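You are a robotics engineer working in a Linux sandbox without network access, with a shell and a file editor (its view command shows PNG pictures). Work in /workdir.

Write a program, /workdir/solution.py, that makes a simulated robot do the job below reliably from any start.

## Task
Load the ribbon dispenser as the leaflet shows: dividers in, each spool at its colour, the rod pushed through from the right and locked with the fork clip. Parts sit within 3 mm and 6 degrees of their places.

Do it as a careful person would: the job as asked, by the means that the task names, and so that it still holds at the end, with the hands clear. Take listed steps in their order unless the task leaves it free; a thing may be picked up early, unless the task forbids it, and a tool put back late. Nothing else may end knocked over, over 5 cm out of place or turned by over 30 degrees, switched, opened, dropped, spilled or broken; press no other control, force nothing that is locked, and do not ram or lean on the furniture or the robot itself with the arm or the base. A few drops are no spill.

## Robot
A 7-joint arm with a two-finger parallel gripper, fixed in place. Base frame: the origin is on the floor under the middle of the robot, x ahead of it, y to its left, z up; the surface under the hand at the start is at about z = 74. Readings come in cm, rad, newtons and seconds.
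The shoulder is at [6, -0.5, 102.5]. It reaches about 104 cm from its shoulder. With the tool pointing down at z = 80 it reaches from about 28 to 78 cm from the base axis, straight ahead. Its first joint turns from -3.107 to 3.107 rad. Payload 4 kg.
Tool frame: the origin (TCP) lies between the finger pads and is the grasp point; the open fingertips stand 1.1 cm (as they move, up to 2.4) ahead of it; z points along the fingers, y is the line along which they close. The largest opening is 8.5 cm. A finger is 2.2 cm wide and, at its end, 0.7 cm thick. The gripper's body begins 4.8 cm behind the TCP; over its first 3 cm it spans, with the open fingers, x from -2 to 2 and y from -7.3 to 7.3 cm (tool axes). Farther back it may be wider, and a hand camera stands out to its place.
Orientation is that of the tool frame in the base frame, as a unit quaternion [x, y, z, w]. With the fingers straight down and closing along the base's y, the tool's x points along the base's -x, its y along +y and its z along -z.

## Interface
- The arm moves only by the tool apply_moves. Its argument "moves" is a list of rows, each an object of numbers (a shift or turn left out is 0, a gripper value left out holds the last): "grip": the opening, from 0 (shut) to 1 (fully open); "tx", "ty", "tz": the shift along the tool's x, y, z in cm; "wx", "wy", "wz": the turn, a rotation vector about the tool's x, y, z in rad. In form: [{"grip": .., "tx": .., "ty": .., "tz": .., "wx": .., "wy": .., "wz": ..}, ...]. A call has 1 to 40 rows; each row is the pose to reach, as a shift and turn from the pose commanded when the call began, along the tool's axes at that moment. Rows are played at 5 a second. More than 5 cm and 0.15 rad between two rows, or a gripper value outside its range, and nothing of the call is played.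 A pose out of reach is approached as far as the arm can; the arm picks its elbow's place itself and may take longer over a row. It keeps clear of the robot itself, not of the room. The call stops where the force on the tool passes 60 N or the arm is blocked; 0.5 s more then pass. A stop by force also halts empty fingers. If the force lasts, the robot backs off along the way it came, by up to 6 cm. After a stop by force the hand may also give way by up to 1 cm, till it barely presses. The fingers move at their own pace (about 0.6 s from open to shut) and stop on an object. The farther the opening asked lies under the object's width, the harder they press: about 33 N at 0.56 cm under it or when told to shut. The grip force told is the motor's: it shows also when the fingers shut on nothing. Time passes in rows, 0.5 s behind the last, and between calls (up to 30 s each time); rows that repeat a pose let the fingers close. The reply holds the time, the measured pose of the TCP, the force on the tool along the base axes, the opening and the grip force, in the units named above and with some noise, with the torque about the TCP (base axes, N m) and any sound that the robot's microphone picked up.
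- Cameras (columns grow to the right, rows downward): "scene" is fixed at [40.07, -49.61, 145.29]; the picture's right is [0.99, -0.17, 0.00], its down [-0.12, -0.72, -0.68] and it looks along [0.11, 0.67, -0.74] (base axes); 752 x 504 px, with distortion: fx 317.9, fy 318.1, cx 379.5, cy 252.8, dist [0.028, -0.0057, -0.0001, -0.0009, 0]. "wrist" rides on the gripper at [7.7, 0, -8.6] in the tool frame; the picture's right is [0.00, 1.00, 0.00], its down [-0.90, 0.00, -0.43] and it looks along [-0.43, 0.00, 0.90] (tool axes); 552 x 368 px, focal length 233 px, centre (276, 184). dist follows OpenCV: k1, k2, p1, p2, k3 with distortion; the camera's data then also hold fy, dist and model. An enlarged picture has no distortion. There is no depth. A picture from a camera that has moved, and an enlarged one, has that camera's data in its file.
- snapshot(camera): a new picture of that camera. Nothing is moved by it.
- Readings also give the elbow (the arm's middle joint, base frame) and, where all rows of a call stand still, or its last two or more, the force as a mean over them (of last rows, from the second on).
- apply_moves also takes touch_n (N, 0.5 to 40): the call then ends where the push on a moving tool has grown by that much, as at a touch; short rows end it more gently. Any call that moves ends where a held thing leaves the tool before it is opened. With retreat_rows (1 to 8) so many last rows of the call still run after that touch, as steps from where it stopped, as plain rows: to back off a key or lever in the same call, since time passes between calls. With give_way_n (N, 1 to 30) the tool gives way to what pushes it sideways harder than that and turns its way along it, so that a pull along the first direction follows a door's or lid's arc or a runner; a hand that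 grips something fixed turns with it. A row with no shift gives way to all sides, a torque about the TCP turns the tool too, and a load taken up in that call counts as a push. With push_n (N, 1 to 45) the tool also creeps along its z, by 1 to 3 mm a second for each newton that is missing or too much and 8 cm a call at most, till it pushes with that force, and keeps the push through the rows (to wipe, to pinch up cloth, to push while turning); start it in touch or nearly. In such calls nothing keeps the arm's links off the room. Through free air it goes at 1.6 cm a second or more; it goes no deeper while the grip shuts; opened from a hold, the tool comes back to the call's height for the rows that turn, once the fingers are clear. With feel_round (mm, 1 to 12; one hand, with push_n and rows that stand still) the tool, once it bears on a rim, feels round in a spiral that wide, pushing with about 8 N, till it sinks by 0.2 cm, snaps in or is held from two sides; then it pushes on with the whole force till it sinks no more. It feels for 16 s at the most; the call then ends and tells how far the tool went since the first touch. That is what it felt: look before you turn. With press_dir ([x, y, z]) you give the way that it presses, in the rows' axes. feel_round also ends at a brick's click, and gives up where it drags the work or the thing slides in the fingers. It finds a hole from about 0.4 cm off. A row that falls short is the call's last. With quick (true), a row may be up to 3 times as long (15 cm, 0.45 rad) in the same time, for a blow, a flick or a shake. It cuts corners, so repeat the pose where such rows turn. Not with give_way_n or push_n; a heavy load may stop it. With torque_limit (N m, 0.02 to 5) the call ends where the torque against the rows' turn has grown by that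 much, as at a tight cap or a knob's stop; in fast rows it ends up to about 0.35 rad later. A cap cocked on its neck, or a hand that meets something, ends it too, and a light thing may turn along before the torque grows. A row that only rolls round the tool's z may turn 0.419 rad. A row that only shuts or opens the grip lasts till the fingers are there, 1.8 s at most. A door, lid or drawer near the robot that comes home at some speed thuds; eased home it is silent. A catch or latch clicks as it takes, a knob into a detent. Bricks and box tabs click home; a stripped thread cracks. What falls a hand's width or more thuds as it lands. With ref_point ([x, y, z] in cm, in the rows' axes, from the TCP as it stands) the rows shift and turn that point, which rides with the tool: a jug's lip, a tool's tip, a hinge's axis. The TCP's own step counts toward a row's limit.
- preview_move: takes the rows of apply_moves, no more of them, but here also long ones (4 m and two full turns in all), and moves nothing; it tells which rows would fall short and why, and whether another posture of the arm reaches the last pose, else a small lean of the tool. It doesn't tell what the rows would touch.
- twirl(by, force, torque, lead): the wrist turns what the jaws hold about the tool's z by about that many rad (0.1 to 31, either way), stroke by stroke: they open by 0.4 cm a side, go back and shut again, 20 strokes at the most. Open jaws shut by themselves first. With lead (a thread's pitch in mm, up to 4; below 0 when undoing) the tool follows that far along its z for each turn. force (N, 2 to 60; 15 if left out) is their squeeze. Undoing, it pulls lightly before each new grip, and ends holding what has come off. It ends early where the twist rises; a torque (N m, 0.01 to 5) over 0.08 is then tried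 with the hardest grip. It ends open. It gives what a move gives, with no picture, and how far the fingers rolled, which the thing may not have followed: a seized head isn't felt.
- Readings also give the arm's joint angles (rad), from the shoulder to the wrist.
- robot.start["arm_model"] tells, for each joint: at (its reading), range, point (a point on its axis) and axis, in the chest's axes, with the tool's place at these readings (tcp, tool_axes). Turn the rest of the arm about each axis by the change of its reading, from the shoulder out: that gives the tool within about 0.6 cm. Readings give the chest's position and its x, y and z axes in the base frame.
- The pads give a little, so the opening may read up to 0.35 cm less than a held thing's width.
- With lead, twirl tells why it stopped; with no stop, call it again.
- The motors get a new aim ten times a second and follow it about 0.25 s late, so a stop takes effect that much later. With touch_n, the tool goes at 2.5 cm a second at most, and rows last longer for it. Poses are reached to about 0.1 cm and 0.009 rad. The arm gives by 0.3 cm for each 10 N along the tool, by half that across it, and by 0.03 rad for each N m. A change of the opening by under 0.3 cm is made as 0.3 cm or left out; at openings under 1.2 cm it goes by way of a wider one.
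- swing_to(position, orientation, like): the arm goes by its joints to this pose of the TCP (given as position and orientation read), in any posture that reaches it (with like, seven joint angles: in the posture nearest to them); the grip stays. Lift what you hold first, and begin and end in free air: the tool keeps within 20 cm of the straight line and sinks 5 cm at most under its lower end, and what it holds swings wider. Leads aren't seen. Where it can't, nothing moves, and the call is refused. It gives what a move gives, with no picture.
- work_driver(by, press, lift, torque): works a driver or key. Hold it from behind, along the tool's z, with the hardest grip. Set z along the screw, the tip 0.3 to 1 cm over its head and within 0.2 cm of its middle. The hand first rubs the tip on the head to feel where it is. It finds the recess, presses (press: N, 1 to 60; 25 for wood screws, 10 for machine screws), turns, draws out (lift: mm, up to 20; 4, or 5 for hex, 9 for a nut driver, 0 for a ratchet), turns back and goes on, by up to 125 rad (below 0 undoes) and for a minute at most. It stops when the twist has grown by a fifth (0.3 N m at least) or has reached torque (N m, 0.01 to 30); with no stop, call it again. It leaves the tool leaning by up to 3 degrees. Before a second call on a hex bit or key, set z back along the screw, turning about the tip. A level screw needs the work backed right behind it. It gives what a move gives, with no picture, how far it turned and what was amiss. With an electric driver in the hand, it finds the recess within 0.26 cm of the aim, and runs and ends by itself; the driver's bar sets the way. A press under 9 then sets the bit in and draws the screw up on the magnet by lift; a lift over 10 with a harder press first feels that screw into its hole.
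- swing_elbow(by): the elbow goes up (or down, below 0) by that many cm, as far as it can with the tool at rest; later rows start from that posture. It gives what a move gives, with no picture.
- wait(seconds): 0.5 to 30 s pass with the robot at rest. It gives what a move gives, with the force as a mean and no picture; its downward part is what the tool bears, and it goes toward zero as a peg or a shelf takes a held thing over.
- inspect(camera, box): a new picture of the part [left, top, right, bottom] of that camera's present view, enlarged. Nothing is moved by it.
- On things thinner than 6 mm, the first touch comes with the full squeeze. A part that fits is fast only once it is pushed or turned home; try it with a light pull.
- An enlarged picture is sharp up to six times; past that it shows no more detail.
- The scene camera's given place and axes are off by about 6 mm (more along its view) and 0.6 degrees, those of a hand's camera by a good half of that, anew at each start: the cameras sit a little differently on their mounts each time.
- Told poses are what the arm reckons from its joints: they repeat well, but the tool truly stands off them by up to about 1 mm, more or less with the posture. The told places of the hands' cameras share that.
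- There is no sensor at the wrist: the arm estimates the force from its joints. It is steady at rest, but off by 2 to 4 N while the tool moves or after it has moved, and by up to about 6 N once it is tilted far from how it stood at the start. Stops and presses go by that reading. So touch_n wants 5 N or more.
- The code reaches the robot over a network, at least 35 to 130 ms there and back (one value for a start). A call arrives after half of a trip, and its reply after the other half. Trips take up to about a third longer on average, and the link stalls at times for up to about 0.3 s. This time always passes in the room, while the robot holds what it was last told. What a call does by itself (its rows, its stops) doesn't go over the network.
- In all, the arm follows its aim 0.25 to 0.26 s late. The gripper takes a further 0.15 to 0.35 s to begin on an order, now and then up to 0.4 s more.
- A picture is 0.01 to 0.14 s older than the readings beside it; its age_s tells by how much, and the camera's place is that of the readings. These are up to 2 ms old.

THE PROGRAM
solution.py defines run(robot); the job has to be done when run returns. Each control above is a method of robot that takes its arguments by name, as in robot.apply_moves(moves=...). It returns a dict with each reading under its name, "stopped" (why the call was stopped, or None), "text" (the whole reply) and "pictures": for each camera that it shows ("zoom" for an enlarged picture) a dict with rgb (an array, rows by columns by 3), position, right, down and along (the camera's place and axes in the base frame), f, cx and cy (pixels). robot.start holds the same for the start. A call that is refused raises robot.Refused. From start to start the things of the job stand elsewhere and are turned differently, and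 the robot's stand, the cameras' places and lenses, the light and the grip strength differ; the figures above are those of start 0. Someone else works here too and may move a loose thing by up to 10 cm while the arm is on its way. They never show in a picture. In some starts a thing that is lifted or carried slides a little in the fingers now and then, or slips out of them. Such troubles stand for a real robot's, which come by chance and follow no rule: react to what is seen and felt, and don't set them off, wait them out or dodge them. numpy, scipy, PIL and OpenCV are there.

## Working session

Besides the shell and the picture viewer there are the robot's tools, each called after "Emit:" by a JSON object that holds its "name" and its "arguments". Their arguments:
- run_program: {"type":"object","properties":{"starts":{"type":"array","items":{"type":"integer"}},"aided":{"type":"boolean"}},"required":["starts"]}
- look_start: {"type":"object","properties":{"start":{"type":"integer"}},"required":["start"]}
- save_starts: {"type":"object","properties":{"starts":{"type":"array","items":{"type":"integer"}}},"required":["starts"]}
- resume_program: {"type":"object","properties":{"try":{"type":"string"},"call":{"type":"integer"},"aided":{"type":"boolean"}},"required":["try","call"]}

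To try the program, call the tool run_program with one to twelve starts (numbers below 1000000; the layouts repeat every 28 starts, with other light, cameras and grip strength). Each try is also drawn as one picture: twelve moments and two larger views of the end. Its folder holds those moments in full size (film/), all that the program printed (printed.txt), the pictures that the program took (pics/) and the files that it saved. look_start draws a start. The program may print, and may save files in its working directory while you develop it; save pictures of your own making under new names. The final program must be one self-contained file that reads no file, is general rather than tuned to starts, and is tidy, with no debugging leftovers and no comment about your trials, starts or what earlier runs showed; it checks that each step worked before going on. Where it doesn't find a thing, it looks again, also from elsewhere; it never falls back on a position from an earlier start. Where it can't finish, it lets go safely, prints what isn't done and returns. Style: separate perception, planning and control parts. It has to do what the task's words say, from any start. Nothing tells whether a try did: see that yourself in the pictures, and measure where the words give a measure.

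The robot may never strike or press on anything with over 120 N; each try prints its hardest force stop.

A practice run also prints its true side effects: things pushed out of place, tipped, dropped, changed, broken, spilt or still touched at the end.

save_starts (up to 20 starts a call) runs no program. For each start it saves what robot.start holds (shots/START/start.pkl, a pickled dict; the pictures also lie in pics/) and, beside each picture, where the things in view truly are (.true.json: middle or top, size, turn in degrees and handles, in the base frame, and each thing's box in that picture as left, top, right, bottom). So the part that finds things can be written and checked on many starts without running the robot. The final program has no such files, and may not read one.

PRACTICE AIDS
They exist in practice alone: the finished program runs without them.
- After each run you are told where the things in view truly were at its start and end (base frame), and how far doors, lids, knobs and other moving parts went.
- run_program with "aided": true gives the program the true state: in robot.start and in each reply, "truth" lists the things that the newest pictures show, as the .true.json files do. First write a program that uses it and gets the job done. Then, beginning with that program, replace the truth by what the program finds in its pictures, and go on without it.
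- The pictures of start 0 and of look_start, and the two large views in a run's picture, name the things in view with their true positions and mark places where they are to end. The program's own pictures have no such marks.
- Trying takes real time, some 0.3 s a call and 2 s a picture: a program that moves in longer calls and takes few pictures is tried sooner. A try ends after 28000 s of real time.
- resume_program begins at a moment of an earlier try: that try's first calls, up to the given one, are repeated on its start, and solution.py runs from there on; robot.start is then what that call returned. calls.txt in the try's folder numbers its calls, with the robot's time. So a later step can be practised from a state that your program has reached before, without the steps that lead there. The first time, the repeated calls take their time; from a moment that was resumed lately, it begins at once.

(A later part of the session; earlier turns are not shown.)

Emit:
{"name": "run_program", "arguments": {"starts": [350,339,347,355,356,358,338,348,353,344,357,361]}}

```text
start 350: the program ran to its end; ended at 530 s after 314 calls; force stops 0; side effects: none; picture: runs/032_start350/film.png
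truly, at the start (base frame, cm): white ribbon dispenser middle [63.2, -9.2, 76.9], turned -90.0 degrees; red ribbon spool middle [47.6, -10.4, 77.1], turned 161.0 degrees; yellow ribbon spool middle [52.8, 5.0, 77.1], turned 161.0 degrees; green ribbon spool middle [45.9, -15.5, 77.1], turned 161.0 degrees; blue ribbon spool middle [51.1, -0.1, 77.1], turned 161.0 degrees; pink ribbon spool middle [49.3, -5.2, 77.1], turned 161.0 degrees; black divider middle [73.5, -3.7, 77.3], turned -90.0 degrees; black divider middle [73.5, -8.2, 77.3], turned -90.0 degrees; black divider middle [73.5, -12.7, 77.3], turned -90.0 degrees; black divider middle [73.5, -17.2, 77.3], turned -90.0 degrees; orange fork clip middle [69.6, 10.3, 74.5], turned -159.0 degrees; spindle rod middle [58.5, -32.3, 76.5], turned -29.0 degrees; rod rest middle [59.1, -31.4, 75.4], turned -119.0 degrees; spool rest middle [49.3, -5.2, 74.6], turned -109.0 degrees; white shelf bar middle [49.8, -58.8, 74.8], turned -90.0 degrees
truly, at the end (base frame, cm): white ribbon dispenser middle [63.2, -9.2, 76.9], turned -90.0 degrees; red ribbon spool middle [63.2, -3.8, 78.0], turned 0.0 degrees; yellow ribbon spool middle [63.1, -6.5, 78.0], turned -180.0 degrees; green ribbon spool middle [63.1, -9.4, 78.0], turned -180.0 degrees; blue ribbon spool middle [63.2, -12.3, 78.0], turned -179.0 degrees; pink ribbon spool middle [63.2, -15.1, 78.0], turned -179.0 degrees; black divider middle [63.1, -8.0, 78.2], turned -90.0 degrees; black divider middle [63.2, -10.9, 78.2], turned -90.0 degrees; black divider middle [63.2, -13.7, 78.2], turned -89.0 degrees; black divider middle [63.1, -5.1, 78.2], turned -90.0 degrees; orange fork clip middle [63.2, -1.4, 78.7], turned 90.0 degrees; spindle rod middle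 [63.1, -9.7, 78.0], turned 0.0 degrees; spool rest middle [49.3, -5.2, 74.6], turned -109.0 degrees; divider rest middle [73.5, -8.2, 74.9], turned -90.0 degrees; leaflet middle [88.2, -12.0, 87.3], turned -90.0 degrees; rod rest middle [59.1, -31.3, 75.4], turned -119.0 degrees
rod was not found. | The dispenser is loaded and locked.

start 339: the program ran to its end; ended at 458 s after 277 calls; force stops 0; side effects: none; picture: runs/032_start339/film.png
truly, at the start (base frame, cm): white ribbon dispenser middle [59.9, -4.9, 76.9], turned -86.0 degrees; red ribbon spool middle [42.1, -4.4, 77.1], turned 157.0 degrees; yellow ribbon spool middle [48.4, 10.6, 77.1], turned 157.0 degrees; green ribbon spool middle [40.1, -9.4, 77.1], turned 157.0 degrees; blue ribbon spool middle [46.3, 5.6, 77.1], turned 157.0 degrees; pink ribbon spool middle [44.2, 0.6, 77.1], turned 157.0 degrees; black divider middle [73.5, 0.7, 77.3], turned -90.0 degrees; black divider middle [73.5, -3.8, 77.3], turned -90.0 degrees; black divider middle [73.5, -8.3, 77.3], turned -90.0 degrees; black divider middle [73.6, -12.8, 77.3], turned -90.0 degrees; orange fork clip middle [67.4, 17.8, 74.5], turned 167.0 degrees; spindle rod middle [61.0, -32.5, 76.5], turned -15.0 degrees; rod rest middle [61.3, -31.4, 75.4], turned -105.0 degrees; spool rest middle [44.2, 0.6, 74.6], turned -113.0 degrees; white shelf bar middle [49.8, -53.8, 74.8], turned -90.0 degrees; white shelf bar middle [57.3, -53.8, 74.8], turned -90.0 degrees
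truly, at the end (base frame, cm): white ribbon dispenser middle [59.9, -4.8, 76.9], turned -86.0 degrees; red ribbon spool middle [59.6, 0.6, 78.0], turned -176.0 degrees; yellow ribbon spool middle [59.7, -2.2, 78.0], turned 4.0 degrees; green ribbon spool middle [59.9, -5.1, 78.0], turned -176.0 degrees; blue ribbon spool middle [60.1, -7.8, 78.0], turned 4.0 degrees; pink ribbon spool middle [60.3, -10.8, 78.0], turned 3.0 degrees; black divider middle [60.0, -6.5, 78.2], turned -86.0 degrees; black divider middle [60.2, -9.4, 78.2], turned -86.0 degrees; black divider middle [59.7, -0.8, 78.2], turned -86.0 degrees; black divider middle [59.8, -3.7, 78.2], turned -86.0 degrees; orange fork clip middle [59.4, 2.8, 78.7], turned -86.0 degrees; spindle rod middle [60.0, -5.3, 78.0], turned -176.0 degrees; spool rest middle [44.2, 0.6, 74.6], turned -113.0 degrees; divider rest middle [73.5, -3.8, 74.9], turned -90.0 degrees; leaflet middle [88.2, -9.3, 87.3], turned -90.0 degrees
The dispenser is loaded and locked.

start 347: the program ran to its end; ended at 495 s after 296 calls; force stops 0; side effects: none; picture: runs/032_start347/film.png
truly, at the start (base frame, cm): white ribbon dispenser middle [60.5, -10.2, 76.9], turned -88.0 degrees; red ribbon spool middle [42.8, -17.5, 77.1], turned 180.0 degrees; yellow ribbon spool middle [42.9, -1.3, 77.1], turned 180.0 degrees; green ribbon spool middle [42.8, -22.9, 77.1], turned 180.0 degrees; blue ribbon spool middle [42.9, -6.7, 77.1], turned 180.0 degrees; pink ribbon spool middle [42.8, -12.1, 77.1], turned 180.0 degrees; black divider middle [73.6, -2.5, 77.3], turned -90.0 degrees; black divider middle [73.6, -7.0, 77.3], turned -90.0 degrees; black divider middle [73.6, -11.5, 77.3], turned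 -90.0 degrees; black divider middle [73.6, -16.0, 77.3], turned -90.0 degrees; orange fork clip middle [62.0, 6.5, 74.5], turned -112.0 degrees; spindle rod middle [56.5, -34.8, 76.5], turned -28.0 degrees; spool rest middle [42.8, -12.1, 74.6], turned -90.0 degrees; rod rest middle [57.1, -33.9, 75.4], turned -118.0 degrees; white shelf bar middle [49.8, -58.8, 74.8], turned -90.0 degrees
truly, at the end (base frame, cm): white ribbon dispenser middle [60.5, -10.2, 76.9], turned -88.0 degrees; red ribbon spool middle [60.3, -4.9, 78.0], turned 2.0 degrees; yellow ribbon spool middle [60.4, -7.6, 78.0], turned -178.0 degrees; green ribbon spool middle [60.4, -10.5, 78.0], turned -177.0 degrees; blue ribbon spool middle [60.6, -13.4, 78.0], turned 2.0 degrees; pink ribbon spool middle [60.7, -16.1, 78.0], turned -177.0 degrees; black divider middle [60.4, -9.1, 78.2], turned -88.0 degrees; black divider middle [60.3, -6.2, 78.2], turned -88.0 degrees; black divider middle [60.5, -11.9, 78.2], turned -88.0 degrees; black divider middle [60.7, -14.8, 78.2], turned -88.0 degrees; orange fork clip middle [60.2, -2.5, 78.7], turned 92.0 degrees; spindle rod middle [60.5, -10.7, 78.0], turned 2.0 degrees; divider rest middle [73.6, -7.2, 74.9], turned -90.0 degrees; leaflet middle [88.2, -12.0, 87.3], turned -90.0 degrees; spool rest middle [42.8, -12.1, 74.6], turned -90.0 degrees; rod rest middle [57.0, -33.8, 75.4], turned -118.0 degrees
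The dispenser is loaded and locked.

start 355: the program ran to its end; ended at 1032 s after 551 calls; force stops 0; side effects: display shelf was pushed out of place; picture: runs/032_start355/film.png
truly, at the start (base frame, cm): white ribbon dispenser middle [61.8, 3.7, 76.9], turned -96.0 degrees; red ribbon spool middle [42.5, 3.4, 77.1], turned 166.0 degrees; yellow ribbon spool middle [46.3, 19.1, 77.1], turned 166.0 degrees; green ribbon spool middle [41.2, -1.8, 77.1], turned 166.0 degrees; blue ribbon spool middle [45.0, 13.9, 77.1], turned 166.0 degrees; pink ribbon spool middle [43.7, 8.6, 77.1], turned 166.0 degrees; black divider middle [73.6, 7.5, 77.3], turned -90.0 degrees; black divider middle [73.6, 3.0, 77.3], turned -90.0 degrees; black divider middle [73.6, -1.5, 77.3], turned -90.0 degrees; black divider middle [73.6, -6.0, 77.3], turned -90.0 degrees; orange fork clip middle [68.0, 20.3, 74.5], turned 170.0 degrees; spindle rod middle [58.8, -21.1, 76.5], turned 14.0 degrees; spool rest middle [43.7, 8.6, 74.6], turned -104.0 degrees; blue sweet roll middle [40.8, 62.0, 77.8], turned -90.0 degrees; pink sweet roll middle [49.8, 62.0, 77.8], turned -90.0 degrees; yellow sweet roll middle [40.8, 68.0, 77.8], turned -90.0 degrees
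truly, at the end (base frame, cm): white ribbon dispenser middle [61.7, 36.7, 78.1], turned 82.0 degrees; pink ribbon spool middle [66.8, 51.0, 75.1], turned -24.0 degrees; orange fork clip middle [68.0, 20.3, 74.5], turned 170.0 degrees; spindle rod middle [47.6, -40.8, 77.4], turned 62.0 degrees; rod rest middle [51.9, -35.5, 75.4], turned -138.0 degrees; white shelf bar middle [57.3, -48.8, 74.8], turned -90.0 degrees; white shelf bar middle [44.9, -53.3, 74.8], turned -53.0 degrees; white shelf bar middle [64.8, -48.8, 74.8], turned -90.0 degrees; pink header card middle [73.1, -48.8, 81.3], turned -90.0 degrees; header rest middle [73.3, -48.8, 75.2], turned -90.0 degrees
rod is not where it should be. | rod does not sit in the fingers as it should. | dispenser was not found.x8 | dispenser is not where it was.x15 | Not in place: rod, clip.

start 356: the program ran to its end; ended at 508 s after 307 calls; force stops 0; side effects: none; picture: runs/032_start356/film.png
truly, at the start (base frame, cm): white ribbon dispenser middle [64.4, -8.9, 76.9], turned -89.0 degrees; red ribbon spool middle [51.8, -7.2, 77.1], turned -164.0 degrees; yellow ribbon spool middle [47.4, 8.4, 77.1], turned -164.0 degrees; green ribbon spool middle [53.2, -12.4, 77.1], turned -164.0 degrees; blue ribbon spool middle [48.9, 3.2, 77.1], turned -164.0 degrees; pink ribbon spool middle [50.3, -2.0, 77.1], turned -164.0 degrees; black divider middle [76.0, -5.0, 77.3], turned -92.0 degrees; black divider middle [75.8, -9.5, 77.3], turned -92.0 degrees; black divider middle [75.6, -14.0, 77.3], turned -92.0 degrees; black divider middle [75.5, -18.5, 77.3], turned -92.0 degrees; orange fork clip middle [72.8, 4.3, 74.7], turned -104.0 degrees; spindle rod middle [63.9, -31.8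, 76.5], turned -35.0 degrees; spool rest middle [50.3, -2.0, 74.6], turned -74.0 degrees
truly, at the end (base frame, cm): white ribbon dispenser middle [64.3, -8.6, 76.9], turned -90.0 degrees; red ribbon spool middle [64.3, -3.1, 78.0], turned -180.0 degrees; yellow ribbon spool middle [64.3, -5.9, 78.0], turned -180.0 degrees; green ribbon spool middle [64.3, -8.8, 78.0], turned 180.0 degrees; blue ribbon spool middle [64.4, -11.8, 78.0], turned -180.0 degrees; pink ribbon spool middle [64.3, -14.6, 78.0], turned 0.0 degrees; black divider middle [64.3, -7.4, 78.2], turned -90.0 degrees; black divider middle [64.3, -10.3, 78.2], turned -90.0 degrees; black divider middle [64.3, -13.1, 78.2], turned -90.0 degrees; black divider middle [64.3, -4.6, 78.2], turned -90.0 degrees; orange fork clip middle [64.3, -0.9, 78.7], turned 90.0 degrees; spindle rod middle [64.3, -9.2, 78.0], turned 0.0 degrees; divider rest middle [75.8, -9.6, 74.9], turned -92.0 degrees; leaflet middle [93.2, -12.0, 87.3], turned -90.0 degrees; spool rest middle [50.3, -2.0, 74.6], turned -74.0 degrees; rod rest middle [64.5, -30.9, 75.4], turned -125.0 degrees
The dispenser is loaded and locked.

start 358: the program ran to its end; ended at 593 s after 365 calls; force stops 0; side effects: none; picture: runs/032_start358/film.png
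truly, at the start (base frame, cm): white ribbon dispenser middle [62.4, -17.3, 76.9], turned -98.0 degrees; red ribbon spool middle [43.3, -8.6, 77.1], turned 155.0 degrees; yellow ribbon spool middle [50.1, 6.1, 77.1], turned 155.0 degrees; green ribbon spool middle [41.0, -13.5, 77.1], turned 155.0 degrees; blue ribbon spool middle [47.8, 1.2, 77.1], turned 155.0 degrees; pink ribbon spool middle [45.6, -3.7, 77.1], turned 155.0 degrees; black divider middle [73.6, -7.5, 77.3], turned -90.0 degrees; black divider middle [73.6, -12.0, 77.3], turned -90.0 degrees; black divider middle [73.6, -16.5, 77.3], turned -90.0 degrees; black divider middle [73.6, -21.0, 77.3], turned -90.0 degrees; orange fork clip middle [63.0, 3.2, 74.5], turned 156.0 degrees; spindle rod middle [60.2, -39.6, 76.5], turned 27.0 degrees
truly, at the end (base frame, cm): white ribbon dispenser middle [62.4, -17.3, 76.9], turned -98.0 degrees; red ribbon spool middle [63.3, -11.8, 78.0], turned -9.0 degrees; yellow ribbon spool middle [62.8, -14.6, 78.0], turned 172.0 degrees; green ribbon spool middle [62.4, -17.4, 78.0], turned -9.0 degrees; blue ribbon spool middle [62.0, -20.3, 78.0], turned -8.0 degrees; pink ribbon spool middle [61.6, -23.2, 78.0], turned 172.0 degrees; black divider middle [61.8, -21.8, 78.2], turned -99.0 degrees; black divider middle [62.2, -19.0, 78.2], turned -99.0 degrees; black divider middle [62.6, -16.1, 78.2], turned -98.0 degrees; black divider middle [63.0, -13.3, 78.2], turned -98.0 degrees; orange fork clip middle [63.6, -9.7, 78.7], turned -98.0 degrees; spindle rod middle [62.4, -17.8, 78.0], turned -9.0 degrees; spool rest middle [45.6, -3.7, 74.6], turned -115.0 degrees; divider rest middle [73.6, -12.0, 74.9], turned -90.0 degrees; leaflet middle [88.2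, -17.0, 87.3], turned -90.0 degrees; rod rest middle [59.7, -38.6, 75.4], turned -63.0 degrees
part slipped out of the fingers.x2 | The dispenser is loaded and locked.

start 338: the program ran to its end; ended at 495 s after 299 calls; force stops 0; side effects: none; picture: runs/032_start338/film.png
truly, at the start (base frame, cm): white ribbon dispenser middle [66.2, -7.5, 76.9], turned -80.0 degrees; red ribbon spool middle [53.2, 0.4, 77.1], turned -168.0 degrees; yellow ribbon spool middle [49.8, 16.2, 77.1], turned -168.0 degrees; green ribbon spool middle [54.3, -4.9, 77.1], turned -168.0 degrees; blue ribbon spool middle [51.0, 10.9, 77.1], turned -168.0 degrees; pink ribbon spool middle [52.1, 5.6, 77.1], turned -168.0 degrees; black divider middle [78.1, 2.1, 77.3], turned -91.0 degrees; black divider middle [78.0, -2.4, 77.3], turned -91.0 degrees; black divider middle [77.9, -6.9, 77.3], turned -91.0 degrees; black divider middle [77.8, -11.4, 77.3], turned -91.0 degrees; orange fork clip middle [69.7, 13.4, 74.5], turned 0.0 degrees; spindle rod middle [61.4, -32.5, 76.5], turned -37.0 degrees; spool rest middle [52.1, 5.6, 74.6], turned -78.0 degrees
truly, at the end (base frame, cm): white ribbon dispenser middle [66.2, -7.5, 76.9], turned -80.0 degrees; red ribbon spool middle [65.4, -2.2, 78.0], turned -170.0 degrees; yellow ribbon spool middle [65.8, -5.0, 78.0], turned 10.0 degrees; green ribbon spool middle [66.3, -7.8, 78.0], turned 10.0 degrees; blue ribbon spool middle [66.8, -10.6, 78.0], turned 10.0 degrees; pink ribbon spool middle [67.2, -13.3, 78.0], turned -171.0 degrees; black divider middle [65.6, -3.5, 78.2], turned -80.0 degrees; black divider middle [67.0, -12.0, 78.2], turned -80.0 degrees; black divider middle [66.6, -9.2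, 78.2], turned -80.0 degrees; black divider middle [66.1, -6.3, 78.2], turned -80.0 degrees; orange fork clip middle [64.9, 0.1, 78.7], turned 100.0 degrees; spindle rod middle [66.3, -8.0, 78.0], turned 10.0 degrees; spool rest middle [52.1, 5.6, 74.6], turned -78.0 degrees; divider rest middle [78.0, -2.4, 74.9], turned -91.0 degrees; rod rest middle [62.1, -31.6, 75.4], turned -128.0 degrees; leaflet middle [93.2, -7.0, 87.3], turned -90.0 degrees
The dispenser is loaded and locked.

start 348: the program ran to its end; ended at 585 s after 362 calls; force stops 0; side effects: none; picture: runs/032_start348/film.png
truly, at the start (base frame, cm): white ribbon dispenser middle [60.4, -14.4, 76.9], turned 91.0 degrees; red ribbon spool middle [48.1, -15.3, 77.1], turned 172.0 degrees; yellow ribbon spool middle [50.3, 0.8, 77.1], turned 172.0 degrees; green ribbon spool middle [47.4, -20.6, 77.1], turned 172.0 degrees; blue ribbon spool middle [49.6, -4.6, 77.1], turned 172.0 degrees; pink ribbon spool middle [48.8, -9.9, 77.1], turned 172.0 degrees; black divider middle [72.5, -8.5, 77.3], turned -86.0 degrees; black divider middle [72.8, -13.0, 77.3], turned -86.0 degrees; black divider middle [73.1, -17.5, 77.3], turned -86.0 degrees; black divider middle [73.4, -22.0, 77.3], turned -86.0 degrees; orange fork clip middle [69.2, 10.2, 74.5], turned -62.0 degrees; spindle rod middle [46.9, -36.7, 76.5], turned -27.0 degrees; spool rest middle [48.8, -9.9, 74.6], turned -98.0 degrees; rod rest middle [47.5, -35.8, 75.4], turned -117.0 degrees; divider rest middle [72.8, -13.0, 74.9], turned -86.0 degrees; leaflet middle [88.2, -17.0, 87.3], turned -90.0 degrees
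truly, at the end (base frame, cm): white ribbon dispenser middle [60.4, -14.4, 76.9], turned 91.0 degrees; red ribbon spool middle [60.5, -19.7, 78.0], turned 1.0 degrees; yellow ribbon spool middle [60.4, -16.9, 78.0], turned 1.0 degrees; green ribbon spool middle [60.4, -14.0, 78.0], turned 1.0 degrees; blue ribbon spool middle [60.3, -11.3, 78.0], turned 2.0 degrees; pink ribbon spool middle [60.2, -8.6, 78.0], turned -179.0 degrees; black divider middle [60.3, -9.9, 78.2], turned -89.0 degrees; black divider middle [60.4, -15.5, 78.2], turned -89.0 degrees; black divider middle [60.3, -12.7, 78.2], turned -89.0 degrees; black divider middle [60.5, -18.4, 78.2], turned -89.0 degrees; orange fork clip middle [60.6, -22.1, 78.7], turned -89.0 degrees; spindle rod middle [60.4, -13.9, 78.0], turned -178.0 degrees; spool rest middle [48.8, -9.9, 74.6], turned -98.0 degrees; divider rest middle [72.8, -13.0, 74.9], turned -86.0 degrees; rod rest middle [47.4, -35.7, 75.4], turned -117.0 degrees; leaflet middle [88.2, -17.0, 87.3], turned -90.0 degrees
rod is not in its seat. | The dispenser is loaded and locked.

start 353: the program ran to its end; ended at 465 s after 277 calls; force stops 0; side effects: none; picture: runs/032_start353/film.png
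truly, at the start (base frame, cm): white ribbon dispenser middle [60.0, 13.2, 76.9], turned -94.0 degrees; red ribbon spool middle [47.9, 20.2, 77.1], turned -159.0 degrees; yellow ribbon spool middle [42.0, 35.3, 77.1], turned -159.0 degrees; green ribbon spool middle [49.8, 15.2, 77.1], turned -159.0 degrees; blue ribbon spool middle [44.0, 30.3, 77.1], turned -159.0 degrees; pink ribbon spool middle [45.9, 25.2, 77.1], turned -159.0 degrees; black divider middle [72.8, 16.0, 77.3], turned -94.0 degrees; black divider middle [72.4, 11.5, 77.3], turned -94.0 degrees; black divider middle [72.1, 7.0, 77.3], turned -94.0 degrees; black divider middle [71.8, 2.5, 77.3], turned -94.0 degrees; orange fork clip middle [62.7, 34.5, 74.5], turned -121.0 degrees; spindle rod middle [47.0, -2.9, 76.5], turned 7.0 degrees; spool rest middle [45.9, 25.2, 74.6], turned -69.0 degrees; rod rest middle [46.9, -1.8, 75.4], turned -83.0 degrees; divider rest middle [72.4, 11.5, 74.9], turned -94.0 degrees
truly, at the end (base frame, cm): white ribbon dispenser middle [60.0, 13.2, 76.9], turned -94.0 degrees; red ribbon spool middle [60.5, 18.6, 78.0], turned 176.0 degrees; yellow ribbon spool middle [60.2, 16.0, 78.0], turned 177.0 degrees; green ribbon spool middle [60.0, 13.1, 78.0], turned 176.0 degrees; blue ribbon spool middle [59.8, 10.1, 78.0], turned 176.0 degrees; pink ribbon spool middle [59.6, 7.3, 78.0], turned 176.0 degrees; black divider middle [60.1, 14.4, 78.2], turned -94.0 degrees; black divider middle [60.4, 17.3, 78.2], turned -94.0 degrees; black divider middle [59.8, 8.7, 78.2], turned -94.0 degrees; black divider middle [59.9, 11.5, 78.2], turned -95.0 degrees; orange fork clip middle [60.6, 21.0, 78.7], turned 86.0 degrees; spindle rod middle [60.0, 12.7, 78.0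], turned -4.0 degrees; divider rest middle [72.4, 11.4, 74.9], turned -94.0 degrees; leaflet middle [88.8, 10.6, 87.3], turned -91.0 degrees; spool rest middle [45.9, 25.2, 74.6], turned -69.0 degrees; rod rest middle [46.9, -1.8, 75.4], turned -83.0 degrees
The dispenser is loaded and locked.

start 344: the program ran to its end; ended at 492 s after 295 calls; force stops 0; side effects: none; picture: runs/032_start344/film.png
truly, at the start (base frame, cm): white ribbon dispenser middle [66.5, 2.3, 76.9], turned -97.0 degrees; red ribbon spool middle [44.7, 6.8, 77.1], turned 148.0 degrees; yellow ribbon spool middle [53.4, 20.5, 77.1], turned 148.0 degrees; green ribbon spool middle [41.8, 2.2, 77.1], turned 148.0 degrees; blue ribbon spool middle [50.5, 15.9, 77.1], turned 148.0 degrees; pink ribbon spool middle [47.6, 11.3, 77.1], turned 148.0 degrees; black divider middle [78.3, 8.6, 77.3], turned -86.0 degrees; black divider middle [78.6, 4.1, 77.3], turned -86.0 degrees; black divider middle [78.9, -0.4, 77.3], turned -86.0 degrees; black divider middle [79.2, -4.9, 77.3], turned -86.0 degrees; orange fork clip middle [62.6, 19.1, 74.5], turned -85.0 degrees; spindle rod middle [48.9, -12.9, 76.5], turned -30.0 degrees; spool rest middle [47.6, 11.3, 74.6], turned -122.0 degrees; blue sweet roll middle [45.8, 67.0, 77.8], turned -90.0 degrees
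truly, at the end (base frame, cm): white ribbon dispenser middle [66.5, 2.3, 76.9], turned -97.0 degrees; red ribbon spool middle [67.2, 7.7, 78.0], turned 173.0 degrees; yellow ribbon spool middle [66.9, 4.9, 78.0], turned 173.0 degrees; green ribbon spool middle [66.5, 2.0, 78.0], turned 173.0 degrees; blue ribbon spool middle [66.1, -0.8, 78.0], turned -7.0 degrees; pink ribbon spool middle [65.8, -3.6, 78.0], turned 172.0 degrees; black divider middle [67.1, 6.3, 78.2], turned -97.0 degrees; black divider middle [66.7, 3.5, 78.2], turned -97.0 degrees; black divider middle [66.4, 0.6, 78.2], turned -97.0 degrees; black divider middle [65.9, -2.2, 78.2], turned -97.0 degrees; orange fork clip middle [67.5, 10.0, 78.7], turned 83.0 degrees; spindle rod middle [66.5, 1.8, 78.0], turned -7.0 degrees; divider rest middle [78.6, 4.0, 74.9], turned -86.0 degrees; leaflet middle [94.1, -4.9, 87.3], turned -90.0 degrees; spool rest middle [47.6, 11.3, 74.6], turned -122.0 degrees; rod rest middle [49.5, -11.9, 75.4], turned -120.0 degrees
The dispenser is loaded and locked.

start 357: the program ran to its end; ended at 472 s after 277 calls; force stops 0; side effects: none; picture: runs/032_start357/film.png
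truly, at the start (base frame, cm): white ribbon dispenser middle [61.6, -6.4, 76.9], turned 102.0 degrees; red ribbon spool middle [44.7, -5.2, 77.1], turned -178.0 degrees; yellow ribbon spool middle [44.2, 11.0, 77.1], turned -178.0 degrees; green ribbon spool middle [44.9, -10.6, 77.1], turned -178.0 degrees; blue ribbon spool middle [44.4, 5.6, 77.1], turned -178.0 degrees; pink ribbon spool middle [44.6, 0.2, 77.1], turned -178.0 degrees; black divider middle [73.6, 2.5, 77.3], turned -90.0 degrees; black divider middle [73.6, -2.0, 77.3], turned -90.0 degrees; black divider middle [73.6, -6.5, 77.3], turned -90.0 degrees; black divider middle [73.6, -11.0, 77.3], turned -90.0 degrees; orange fork clip middle [64.1, 9.0, 74.5], turned 153.0 degrees; spindle rod middle [54.7, -30.0, 76.5], turned -9.0 degrees; spool rest middle [44.6, 0.2, 74.6], turned -88.0 degrees; divider rest middle [73.6, -2.0, 74.9], turned -90.0 degrees
truly, at the end (base frame, cm): white ribbon dispenser middle [61.6, -6.4, 76.9], turned 102.0 degrees; red ribbon spool middle [62.7, -11.8, 78.0], turned -168.0 degrees; yellow ribbon spool middle [62.1, -9.1, 78.0], turned -168.0 degrees; green ribbon spool middle [61.5, -6.1, 78.0], turned 12.0 degrees; blue ribbon spool middle [61.0, -3.3, 78.0], turned 12.0 degrees; pink ribbon spool middle [60.3, -0.6, 78.0], turned 12.0 degrees; black divider middle [61.9, -7.5, 78.2], turned -78.0 degrees; black divider middle [61.3, -4.7, 78.2], turned -78.0 degrees; black divider middle [60.7, -1.9, 78.2], turned -78.0 degrees; black divider middle [62.5, -10.3, 78.2], turned -78.0 degrees; orange fork clip middle [63.2, -13.9, 78.7], turned -78.0 degrees; spindle rod middle [61.5, -5.9, 78.0], turned 12.0 degrees; divider rest middle [73.6,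 -2.0, 74.9], turned -90.0 degrees; leaflet middle [88.2, -7.0, 87.3], turned -90.0 degrees; spool rest middle [44.6, 0.2, 74.6], turned -88.0 degrees; rod rest middle [54.9, -28.9, 75.4], turned -99.0 degrees
The dispenser is loaded and locked.

start 361: the program ran to its end; ended at 460 s after 277 calls; force stops 0; side effects: none; picture: runs/032_start361/film.png
truly, at the start (base frame, cm): white ribbon dispenser middle [59.5, 12.8, 76.9], turned 93.0 degrees; red ribbon spool middle [43.6, 16.4, 77.1], turned 162.0 degrees; yellow ribbon spool middle [48.6, 31.9, 77.1], turned 162.0 degrees; green ribbon spool middle [42.0, 11.3, 77.1], turned 162.0 degrees; blue ribbon spool middle [46.9, 26.7, 77.1], turned 162.0 degrees; pink ribbon spool middle [45.3, 21.6, 77.1], turned 162.0 degrees; black divider middle [70.7, 18.9, 77.3], turned -88.0 degrees; black divider middle [70.9, 14.4, 77.3], turned -88.0 degrees; black divider middle [71.1, 9.9, 77.3], turned -88.0 degrees; black divider middle [71.3, 5.4, 77.3], turned -88.0 degrees; orange fork clip middle [69.1, 36.0, 74.5], turned -102.0 degrees; spindle rod middle [49.8, -9.3, 76.5], turned 7.0 degrees; rod rest middle [49.8, -8.2, 75.4], turned -83.0 degrees; spool rest middle [45.3, 21.6, 74.6], turned -108.0 degrees; white shelf bar middle [49.8, -33.8, 74.8], turned -90.0 degrees; divider rest middle [70.9, 14.4, 74.9], turned -88.0 degrees
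truly, at the end (base frame, cm): white ribbon dispenser middle [59.5, 12.7, 76.9], turned 93.0 degrees; red ribbon spool middle [59.8, 7.2, 78.0], turned -177.0 degrees; yellow ribbon spool middle [59.6, 10.1, 78.0], turned -177.0 degrees; green ribbon spool middle [59.4, 13.0, 78.0], turned 3.0 degrees; blue ribbon spool middle [59.3, 15.8, 78.0], turned -177.0 degrees; pink ribbon spool middle [59.2, 18.5, 78.0], turned 3.0 degrees; black divider middle [59.6, 11.6, 78.2], turned -87.0 degrees; black divider middle [59.8, 8.7, 78.2], turned -87.0 degrees; black divider middle [59.2, 17.2, 78.2], turned -87.0 degrees; black divider middle [59.5, 14.4, 78.2], turned -87.0 degrees; orange fork clip middle [59.9, 5.0, 78.7], turned 93.0 degrees; spindle rod middle [59.5, 13.2, 78.0], turned 3.0 degrees; divider rest middle [70.9, 14.4, 74.9], turned -88.0 degrees; rod rest middle [49.7, -8.2, 75.4], turned -83.0 degrees; leaflet middle [88.2, 13.0, 87.3], turned -90.0 degrees; spool rest middle [45.3, 21.6, 74.6], turned -108.0 degrees
The dispenser is loaded and locked.
```

```bash
cd /workdir && awk '/^pick .* rod/{f=1} f' runs/032_start355/log.txt | head -70 | cut -c1-190; grep -n "rod" runs/032_start355/log.txt | head -8
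```

```text
pick @227 t349 rod
   fit#244 measure rod [82, 83] d [0.05 0.02 0.02 | 0.1 -0.0 -0.0] e0.68 t0.86 s1.00
   fit#245 measure rod [83] d [-0.01 0.00 -0.01 | -0.0 0.0 0.0] e0.67 t0.90 s1.00
   plan w2.4 o4.0 c0.0 tool [60.95 -30.63 78.2 lean 23 cost 1.2 cpu 0.4
   fit#246 measure rod [82, 83, 84] d [-0.01 -0.01 -0.02 | 0.0 0.0 0.1] e0.63 t0.88 s1.00
   fit#247 measure rod [84] d [-0.05 -0.10 0.03 | -0.0 -0.0 0.0] e0.63 t0.92 s1.00
   fit#248 measure_held rod [85] d [0.18 0.03 -0.10 | -0.0 3.8 -0.1] e0.76 t0.98 s1.00
   fit#249 fit_held_rod rod [85] d [-0.06 -0.04 0.11 | -0.0 -0.2 -0.2] e0.64 t0.97 s1.00
   fit#250 fit_held_rod rod [85] d [-0.02 -0.00 0.03 | -0.0 -0.1 -0.0] e0.64 t0.97 s1.00
put @238 t366 rod
   fit#251 measure_held rod [86, 87] d [0.23 0.00 -0.41 | 0.0 0.9 0.1] e0.66 t0.99 s0.50
   fit#252 fit_held_rod rod [86, 87] d [0.01 -0.00 -0.02 | 0.0 0.0 -0.0] e0.66 t0.99 s0.50
   fit#253 fit_held_rod rod [86, 87] d [0.01 -0.00 -0.01 | 0.0 0.0 -0.0] e0.66 t0.99 s0.50
   fit#254 measure_fixture dispenser [86, 87] d [-0.01 -0.05 0.06 | -0.0 -0.0 -0.1] e0.65 t0.72 s0.57
   glide @246 touch off [-0.12 -0.92  0.13] F [0.4, -1.2, 0.3] 
   glide @247 touch off [-0.12 -0.9   0.15] F [0.2, -0.6, -0.1] 
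   glide @249 touch off [-0.05 -0.9   0.08] F [0.3, -0.2, 0.2] 
   glide @251 touch off [-0.02 -0.88  0.3 ] F [0.4, 0.0, 2.8] 
draw_rod_out @251 t397 
   glide @253 touch off [ 1.89 18.05  0.02] F [1.4, -0.6, 2.1] 
   glide @255 touch off [ 1.84 17.91 -0.27] F [1.6, 2.2, -0.5] 
   fit#255 sees dispenser [88] d [-0.03 -0.00 -0.07 | 0.0 -0.0 0.2] e0.59 t0.83 s0.69
put @260 t417 rod
   fit#256 measure_held rod [89, 90] d [-0.04 0.00 -0.04 | 0.0 -0.5 0.1] e0.66 t0.99 s0.50
   fit#257 fit_held_rod rod [89, 90] d [0.01 -0.00 -0.01 | 0.0 0.0 -0.0] e0.66 t0.99 s0.50
   fit#258 fit_held_rod rod [89, 90] d [0.00 -0.00 -0.00 | 0.0 0.0 -0.0] e0.66 t0.99 s0.50
   fit#259 measure_fixture dispenser [89, 90] d [-0.03 -0.00 -0.05 | 0.0 -0.0 0.1] e0.71 t0.58 s0.58
   glide @268 touch off [-0.09 -1.36  0.24] F [-0.6, 1.6, 3.0] 
   glide @269 touch off [-0.07 -0.95  0.25] F [0.2, -1.2, 3.4] 
   glide @271 touch off [-0.08 -0.92  0.07] F [0.9, -1.0, 0.6] 
   glide @273 touch off [-0.06 -0.93  0.46] F [0.9, 0.4, 0.2] 
draw_rod_out @273 t445 
   glide @275 touch off [ 1.89 17.71  0.27] F [0.7, 2.9, 0.9] 
   glide @277 touch off [ 1.82 17.89  0.02] F [1.3, 2.8, 0.3] 
   glide @279 touch off [ 1.9  17.75  0.53] F [0.9, 2.9, 2.8] 
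   glide @281 touch off [ 1.71 17.76  0.44] F [0.9, 3.7, 2.9] 
   glide @283 touch off [ 1.36 11.47  0.33] F [1.6, 3.2, 0.7] 
   glide @285 touch off [0.89 8.82 0.28] F [0.6, 3.3, -0.2] 
   fit#260 sees dispenser [91] d [-0.00 -0.01 0.03 | -0.0 -0.0 -0.1] e0.70 t0.72 s0.72
put @289 t474 rod
   fit#261 measure_held rod [92, 93] d [-0.02 -0.01 -0.06 | -0.0 -1.3 -0.0] e0.57 t0.99 s0.50
   fit#262 fit_held_rod rod [92, 93] d [-0.00 -0.00 0.00 | 0.0 0.0 -0.0] e0.57 t0.99 s0.50
   fit#263 fit_held_rod rod [92, 93] d [0.00 0.00 -0.01 | 0.0 0.0 0.0] e0.57 t0.99 s0.50
   fit#264 measure_fixture dispenser [92, 93] d [0.00 -0.03 0.06 | -0.0 -0.0 -0.0] e0.70 t0.67 s0.57
   glide @297 touch off [ 0.   -0.91  0.46] F [-0.3, -2.4, 1.5] 
   glide @298 touch off [-0.01 -0.88  0.48] F [0.3, -1.9, -0.4] 
   glide @300 touch off [ 0.02 -0.86  0.41] F [-0.2, -0.8, -1.2] 
   glide @302 touch off [ 0.   -0.86  0.68] F [-0.7, -0.5, -0.8] 
draw_rod_out @302 t502 
   glide @304 touch off [ 1.92 17.69  0.52] F [1.9, 1.8, -0.8] 
   glide @306 touch off [ 1.91 17.97  0.26] F [0.7, 1.2, -2.1] 
   glide @308 touch off [ 1.89 16.98  0.69] F [0.2, 1.8, 1.3] 
   glide @311 touch off [0.28 3.33 0.91] F [1.3, 1.5, -0.2] 
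   glide @313 touch off [0.31 3.28 1.01] F [1.1, 2.3, -0.9] 
   glide @315 touch off [0.34 3.28 0.85] F [0.0, 2.7, -0.9] 
   glide @317 touch off [0.24 3.36 1.08] F [0.3, 2.3, 0.1] 
   glide @319 touch off [0.32 3.31 0.86] F [0.1, 2.6, -1.3] 
   glide @321 touch off [0.37 3.37 0.91] F [1.9, 2.7, -0.5] 
   glide @323 touch off [0.3  3.32 0.8 ] F [0.3, 2.4, -1.0] 
   glide @325 touch off [0.28 3.31 0.87] F [0.3, 1.5, -0.7] 
   glide @327 touch off [0.18 3.35 0.98] F [-0.1, 2.4, -1.4] 
   glide @329 touch off [0.23 3.31 0.93] F [0.4, 1.8, -1.9] 
   glide @331 touch off [0.21 3.3  0.79] F [1.8, 2.0, -0.8] 
   glide @333 touch off [0.35 3.34 1.04] F [0.7, 2.4, -0.2] 
   glide @335 touch off [0.15 3.33 0.88] F [-0.3, 2.1, 0.2] 
   glide @337 touch off [0.27 3.22 0.96] F [1.1, 1.9, -1.0] 
let_go @339 t552 lean 19 left [-0.03 -15.90 -0.02 | -0.1 -0.1 -0.1]
   fit#265 measure_fixture dispenser [95, 96] d [0.03 0.03 -0.06 | 0.0 0.0 0.1] e0.82 t0.86 s0.49
   fit#266 measure rod [95, 96] d [-0.02 -0.05 -0.01 | -0.0 -0.0 -0.1] e0.00 t0.00 s0.00
   fit#267 measure rod [96] d [-0.05 0.00 -0.03 | 0.0 -0.0 0.0] e0.00 t0.00 s0.00
6:   find_fixture rod_rest #69 [58.76 -19.69 74.00 | 0.0 0.0 13.8] e0.61 t0.96 s1.00
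32:   fit#122 look_over rod_rest [11, 12] d [-0.19 0.31 -0.02 | 0.0 0.0 0.6] e0.40 t0.83 s1.00
33:   find_seated rod #125 [60.66 -28.36 76.44 | -0.3 -0.0 14.0] e0.68 t0.86 s1.00
34:   fit#126 look_over rod_rest [11, 12] d [-0.00 0.00 -0.02 | 0.0 0.0 0.1] e0.41 t0.94 s0.73
186:pick @227 t349 rod
187:   fit#244 measure rod [82, 83] d [0.05 0.02 0.02 | 0.1 -0.0 -0.0] e0.68 t0.86 s1.00
188:   fit#245 measure rod [83] d [-0.01 0.00 -0.01 | -0.0 0.0 0.0] e0.67 t0.90 s1.00
190:   fit#246 measure rod [82, 83, 84] d [-0.01 -0.01 -0.02 | 0.0 0.0 0.1] e0.63 t0.88 s1.00
```

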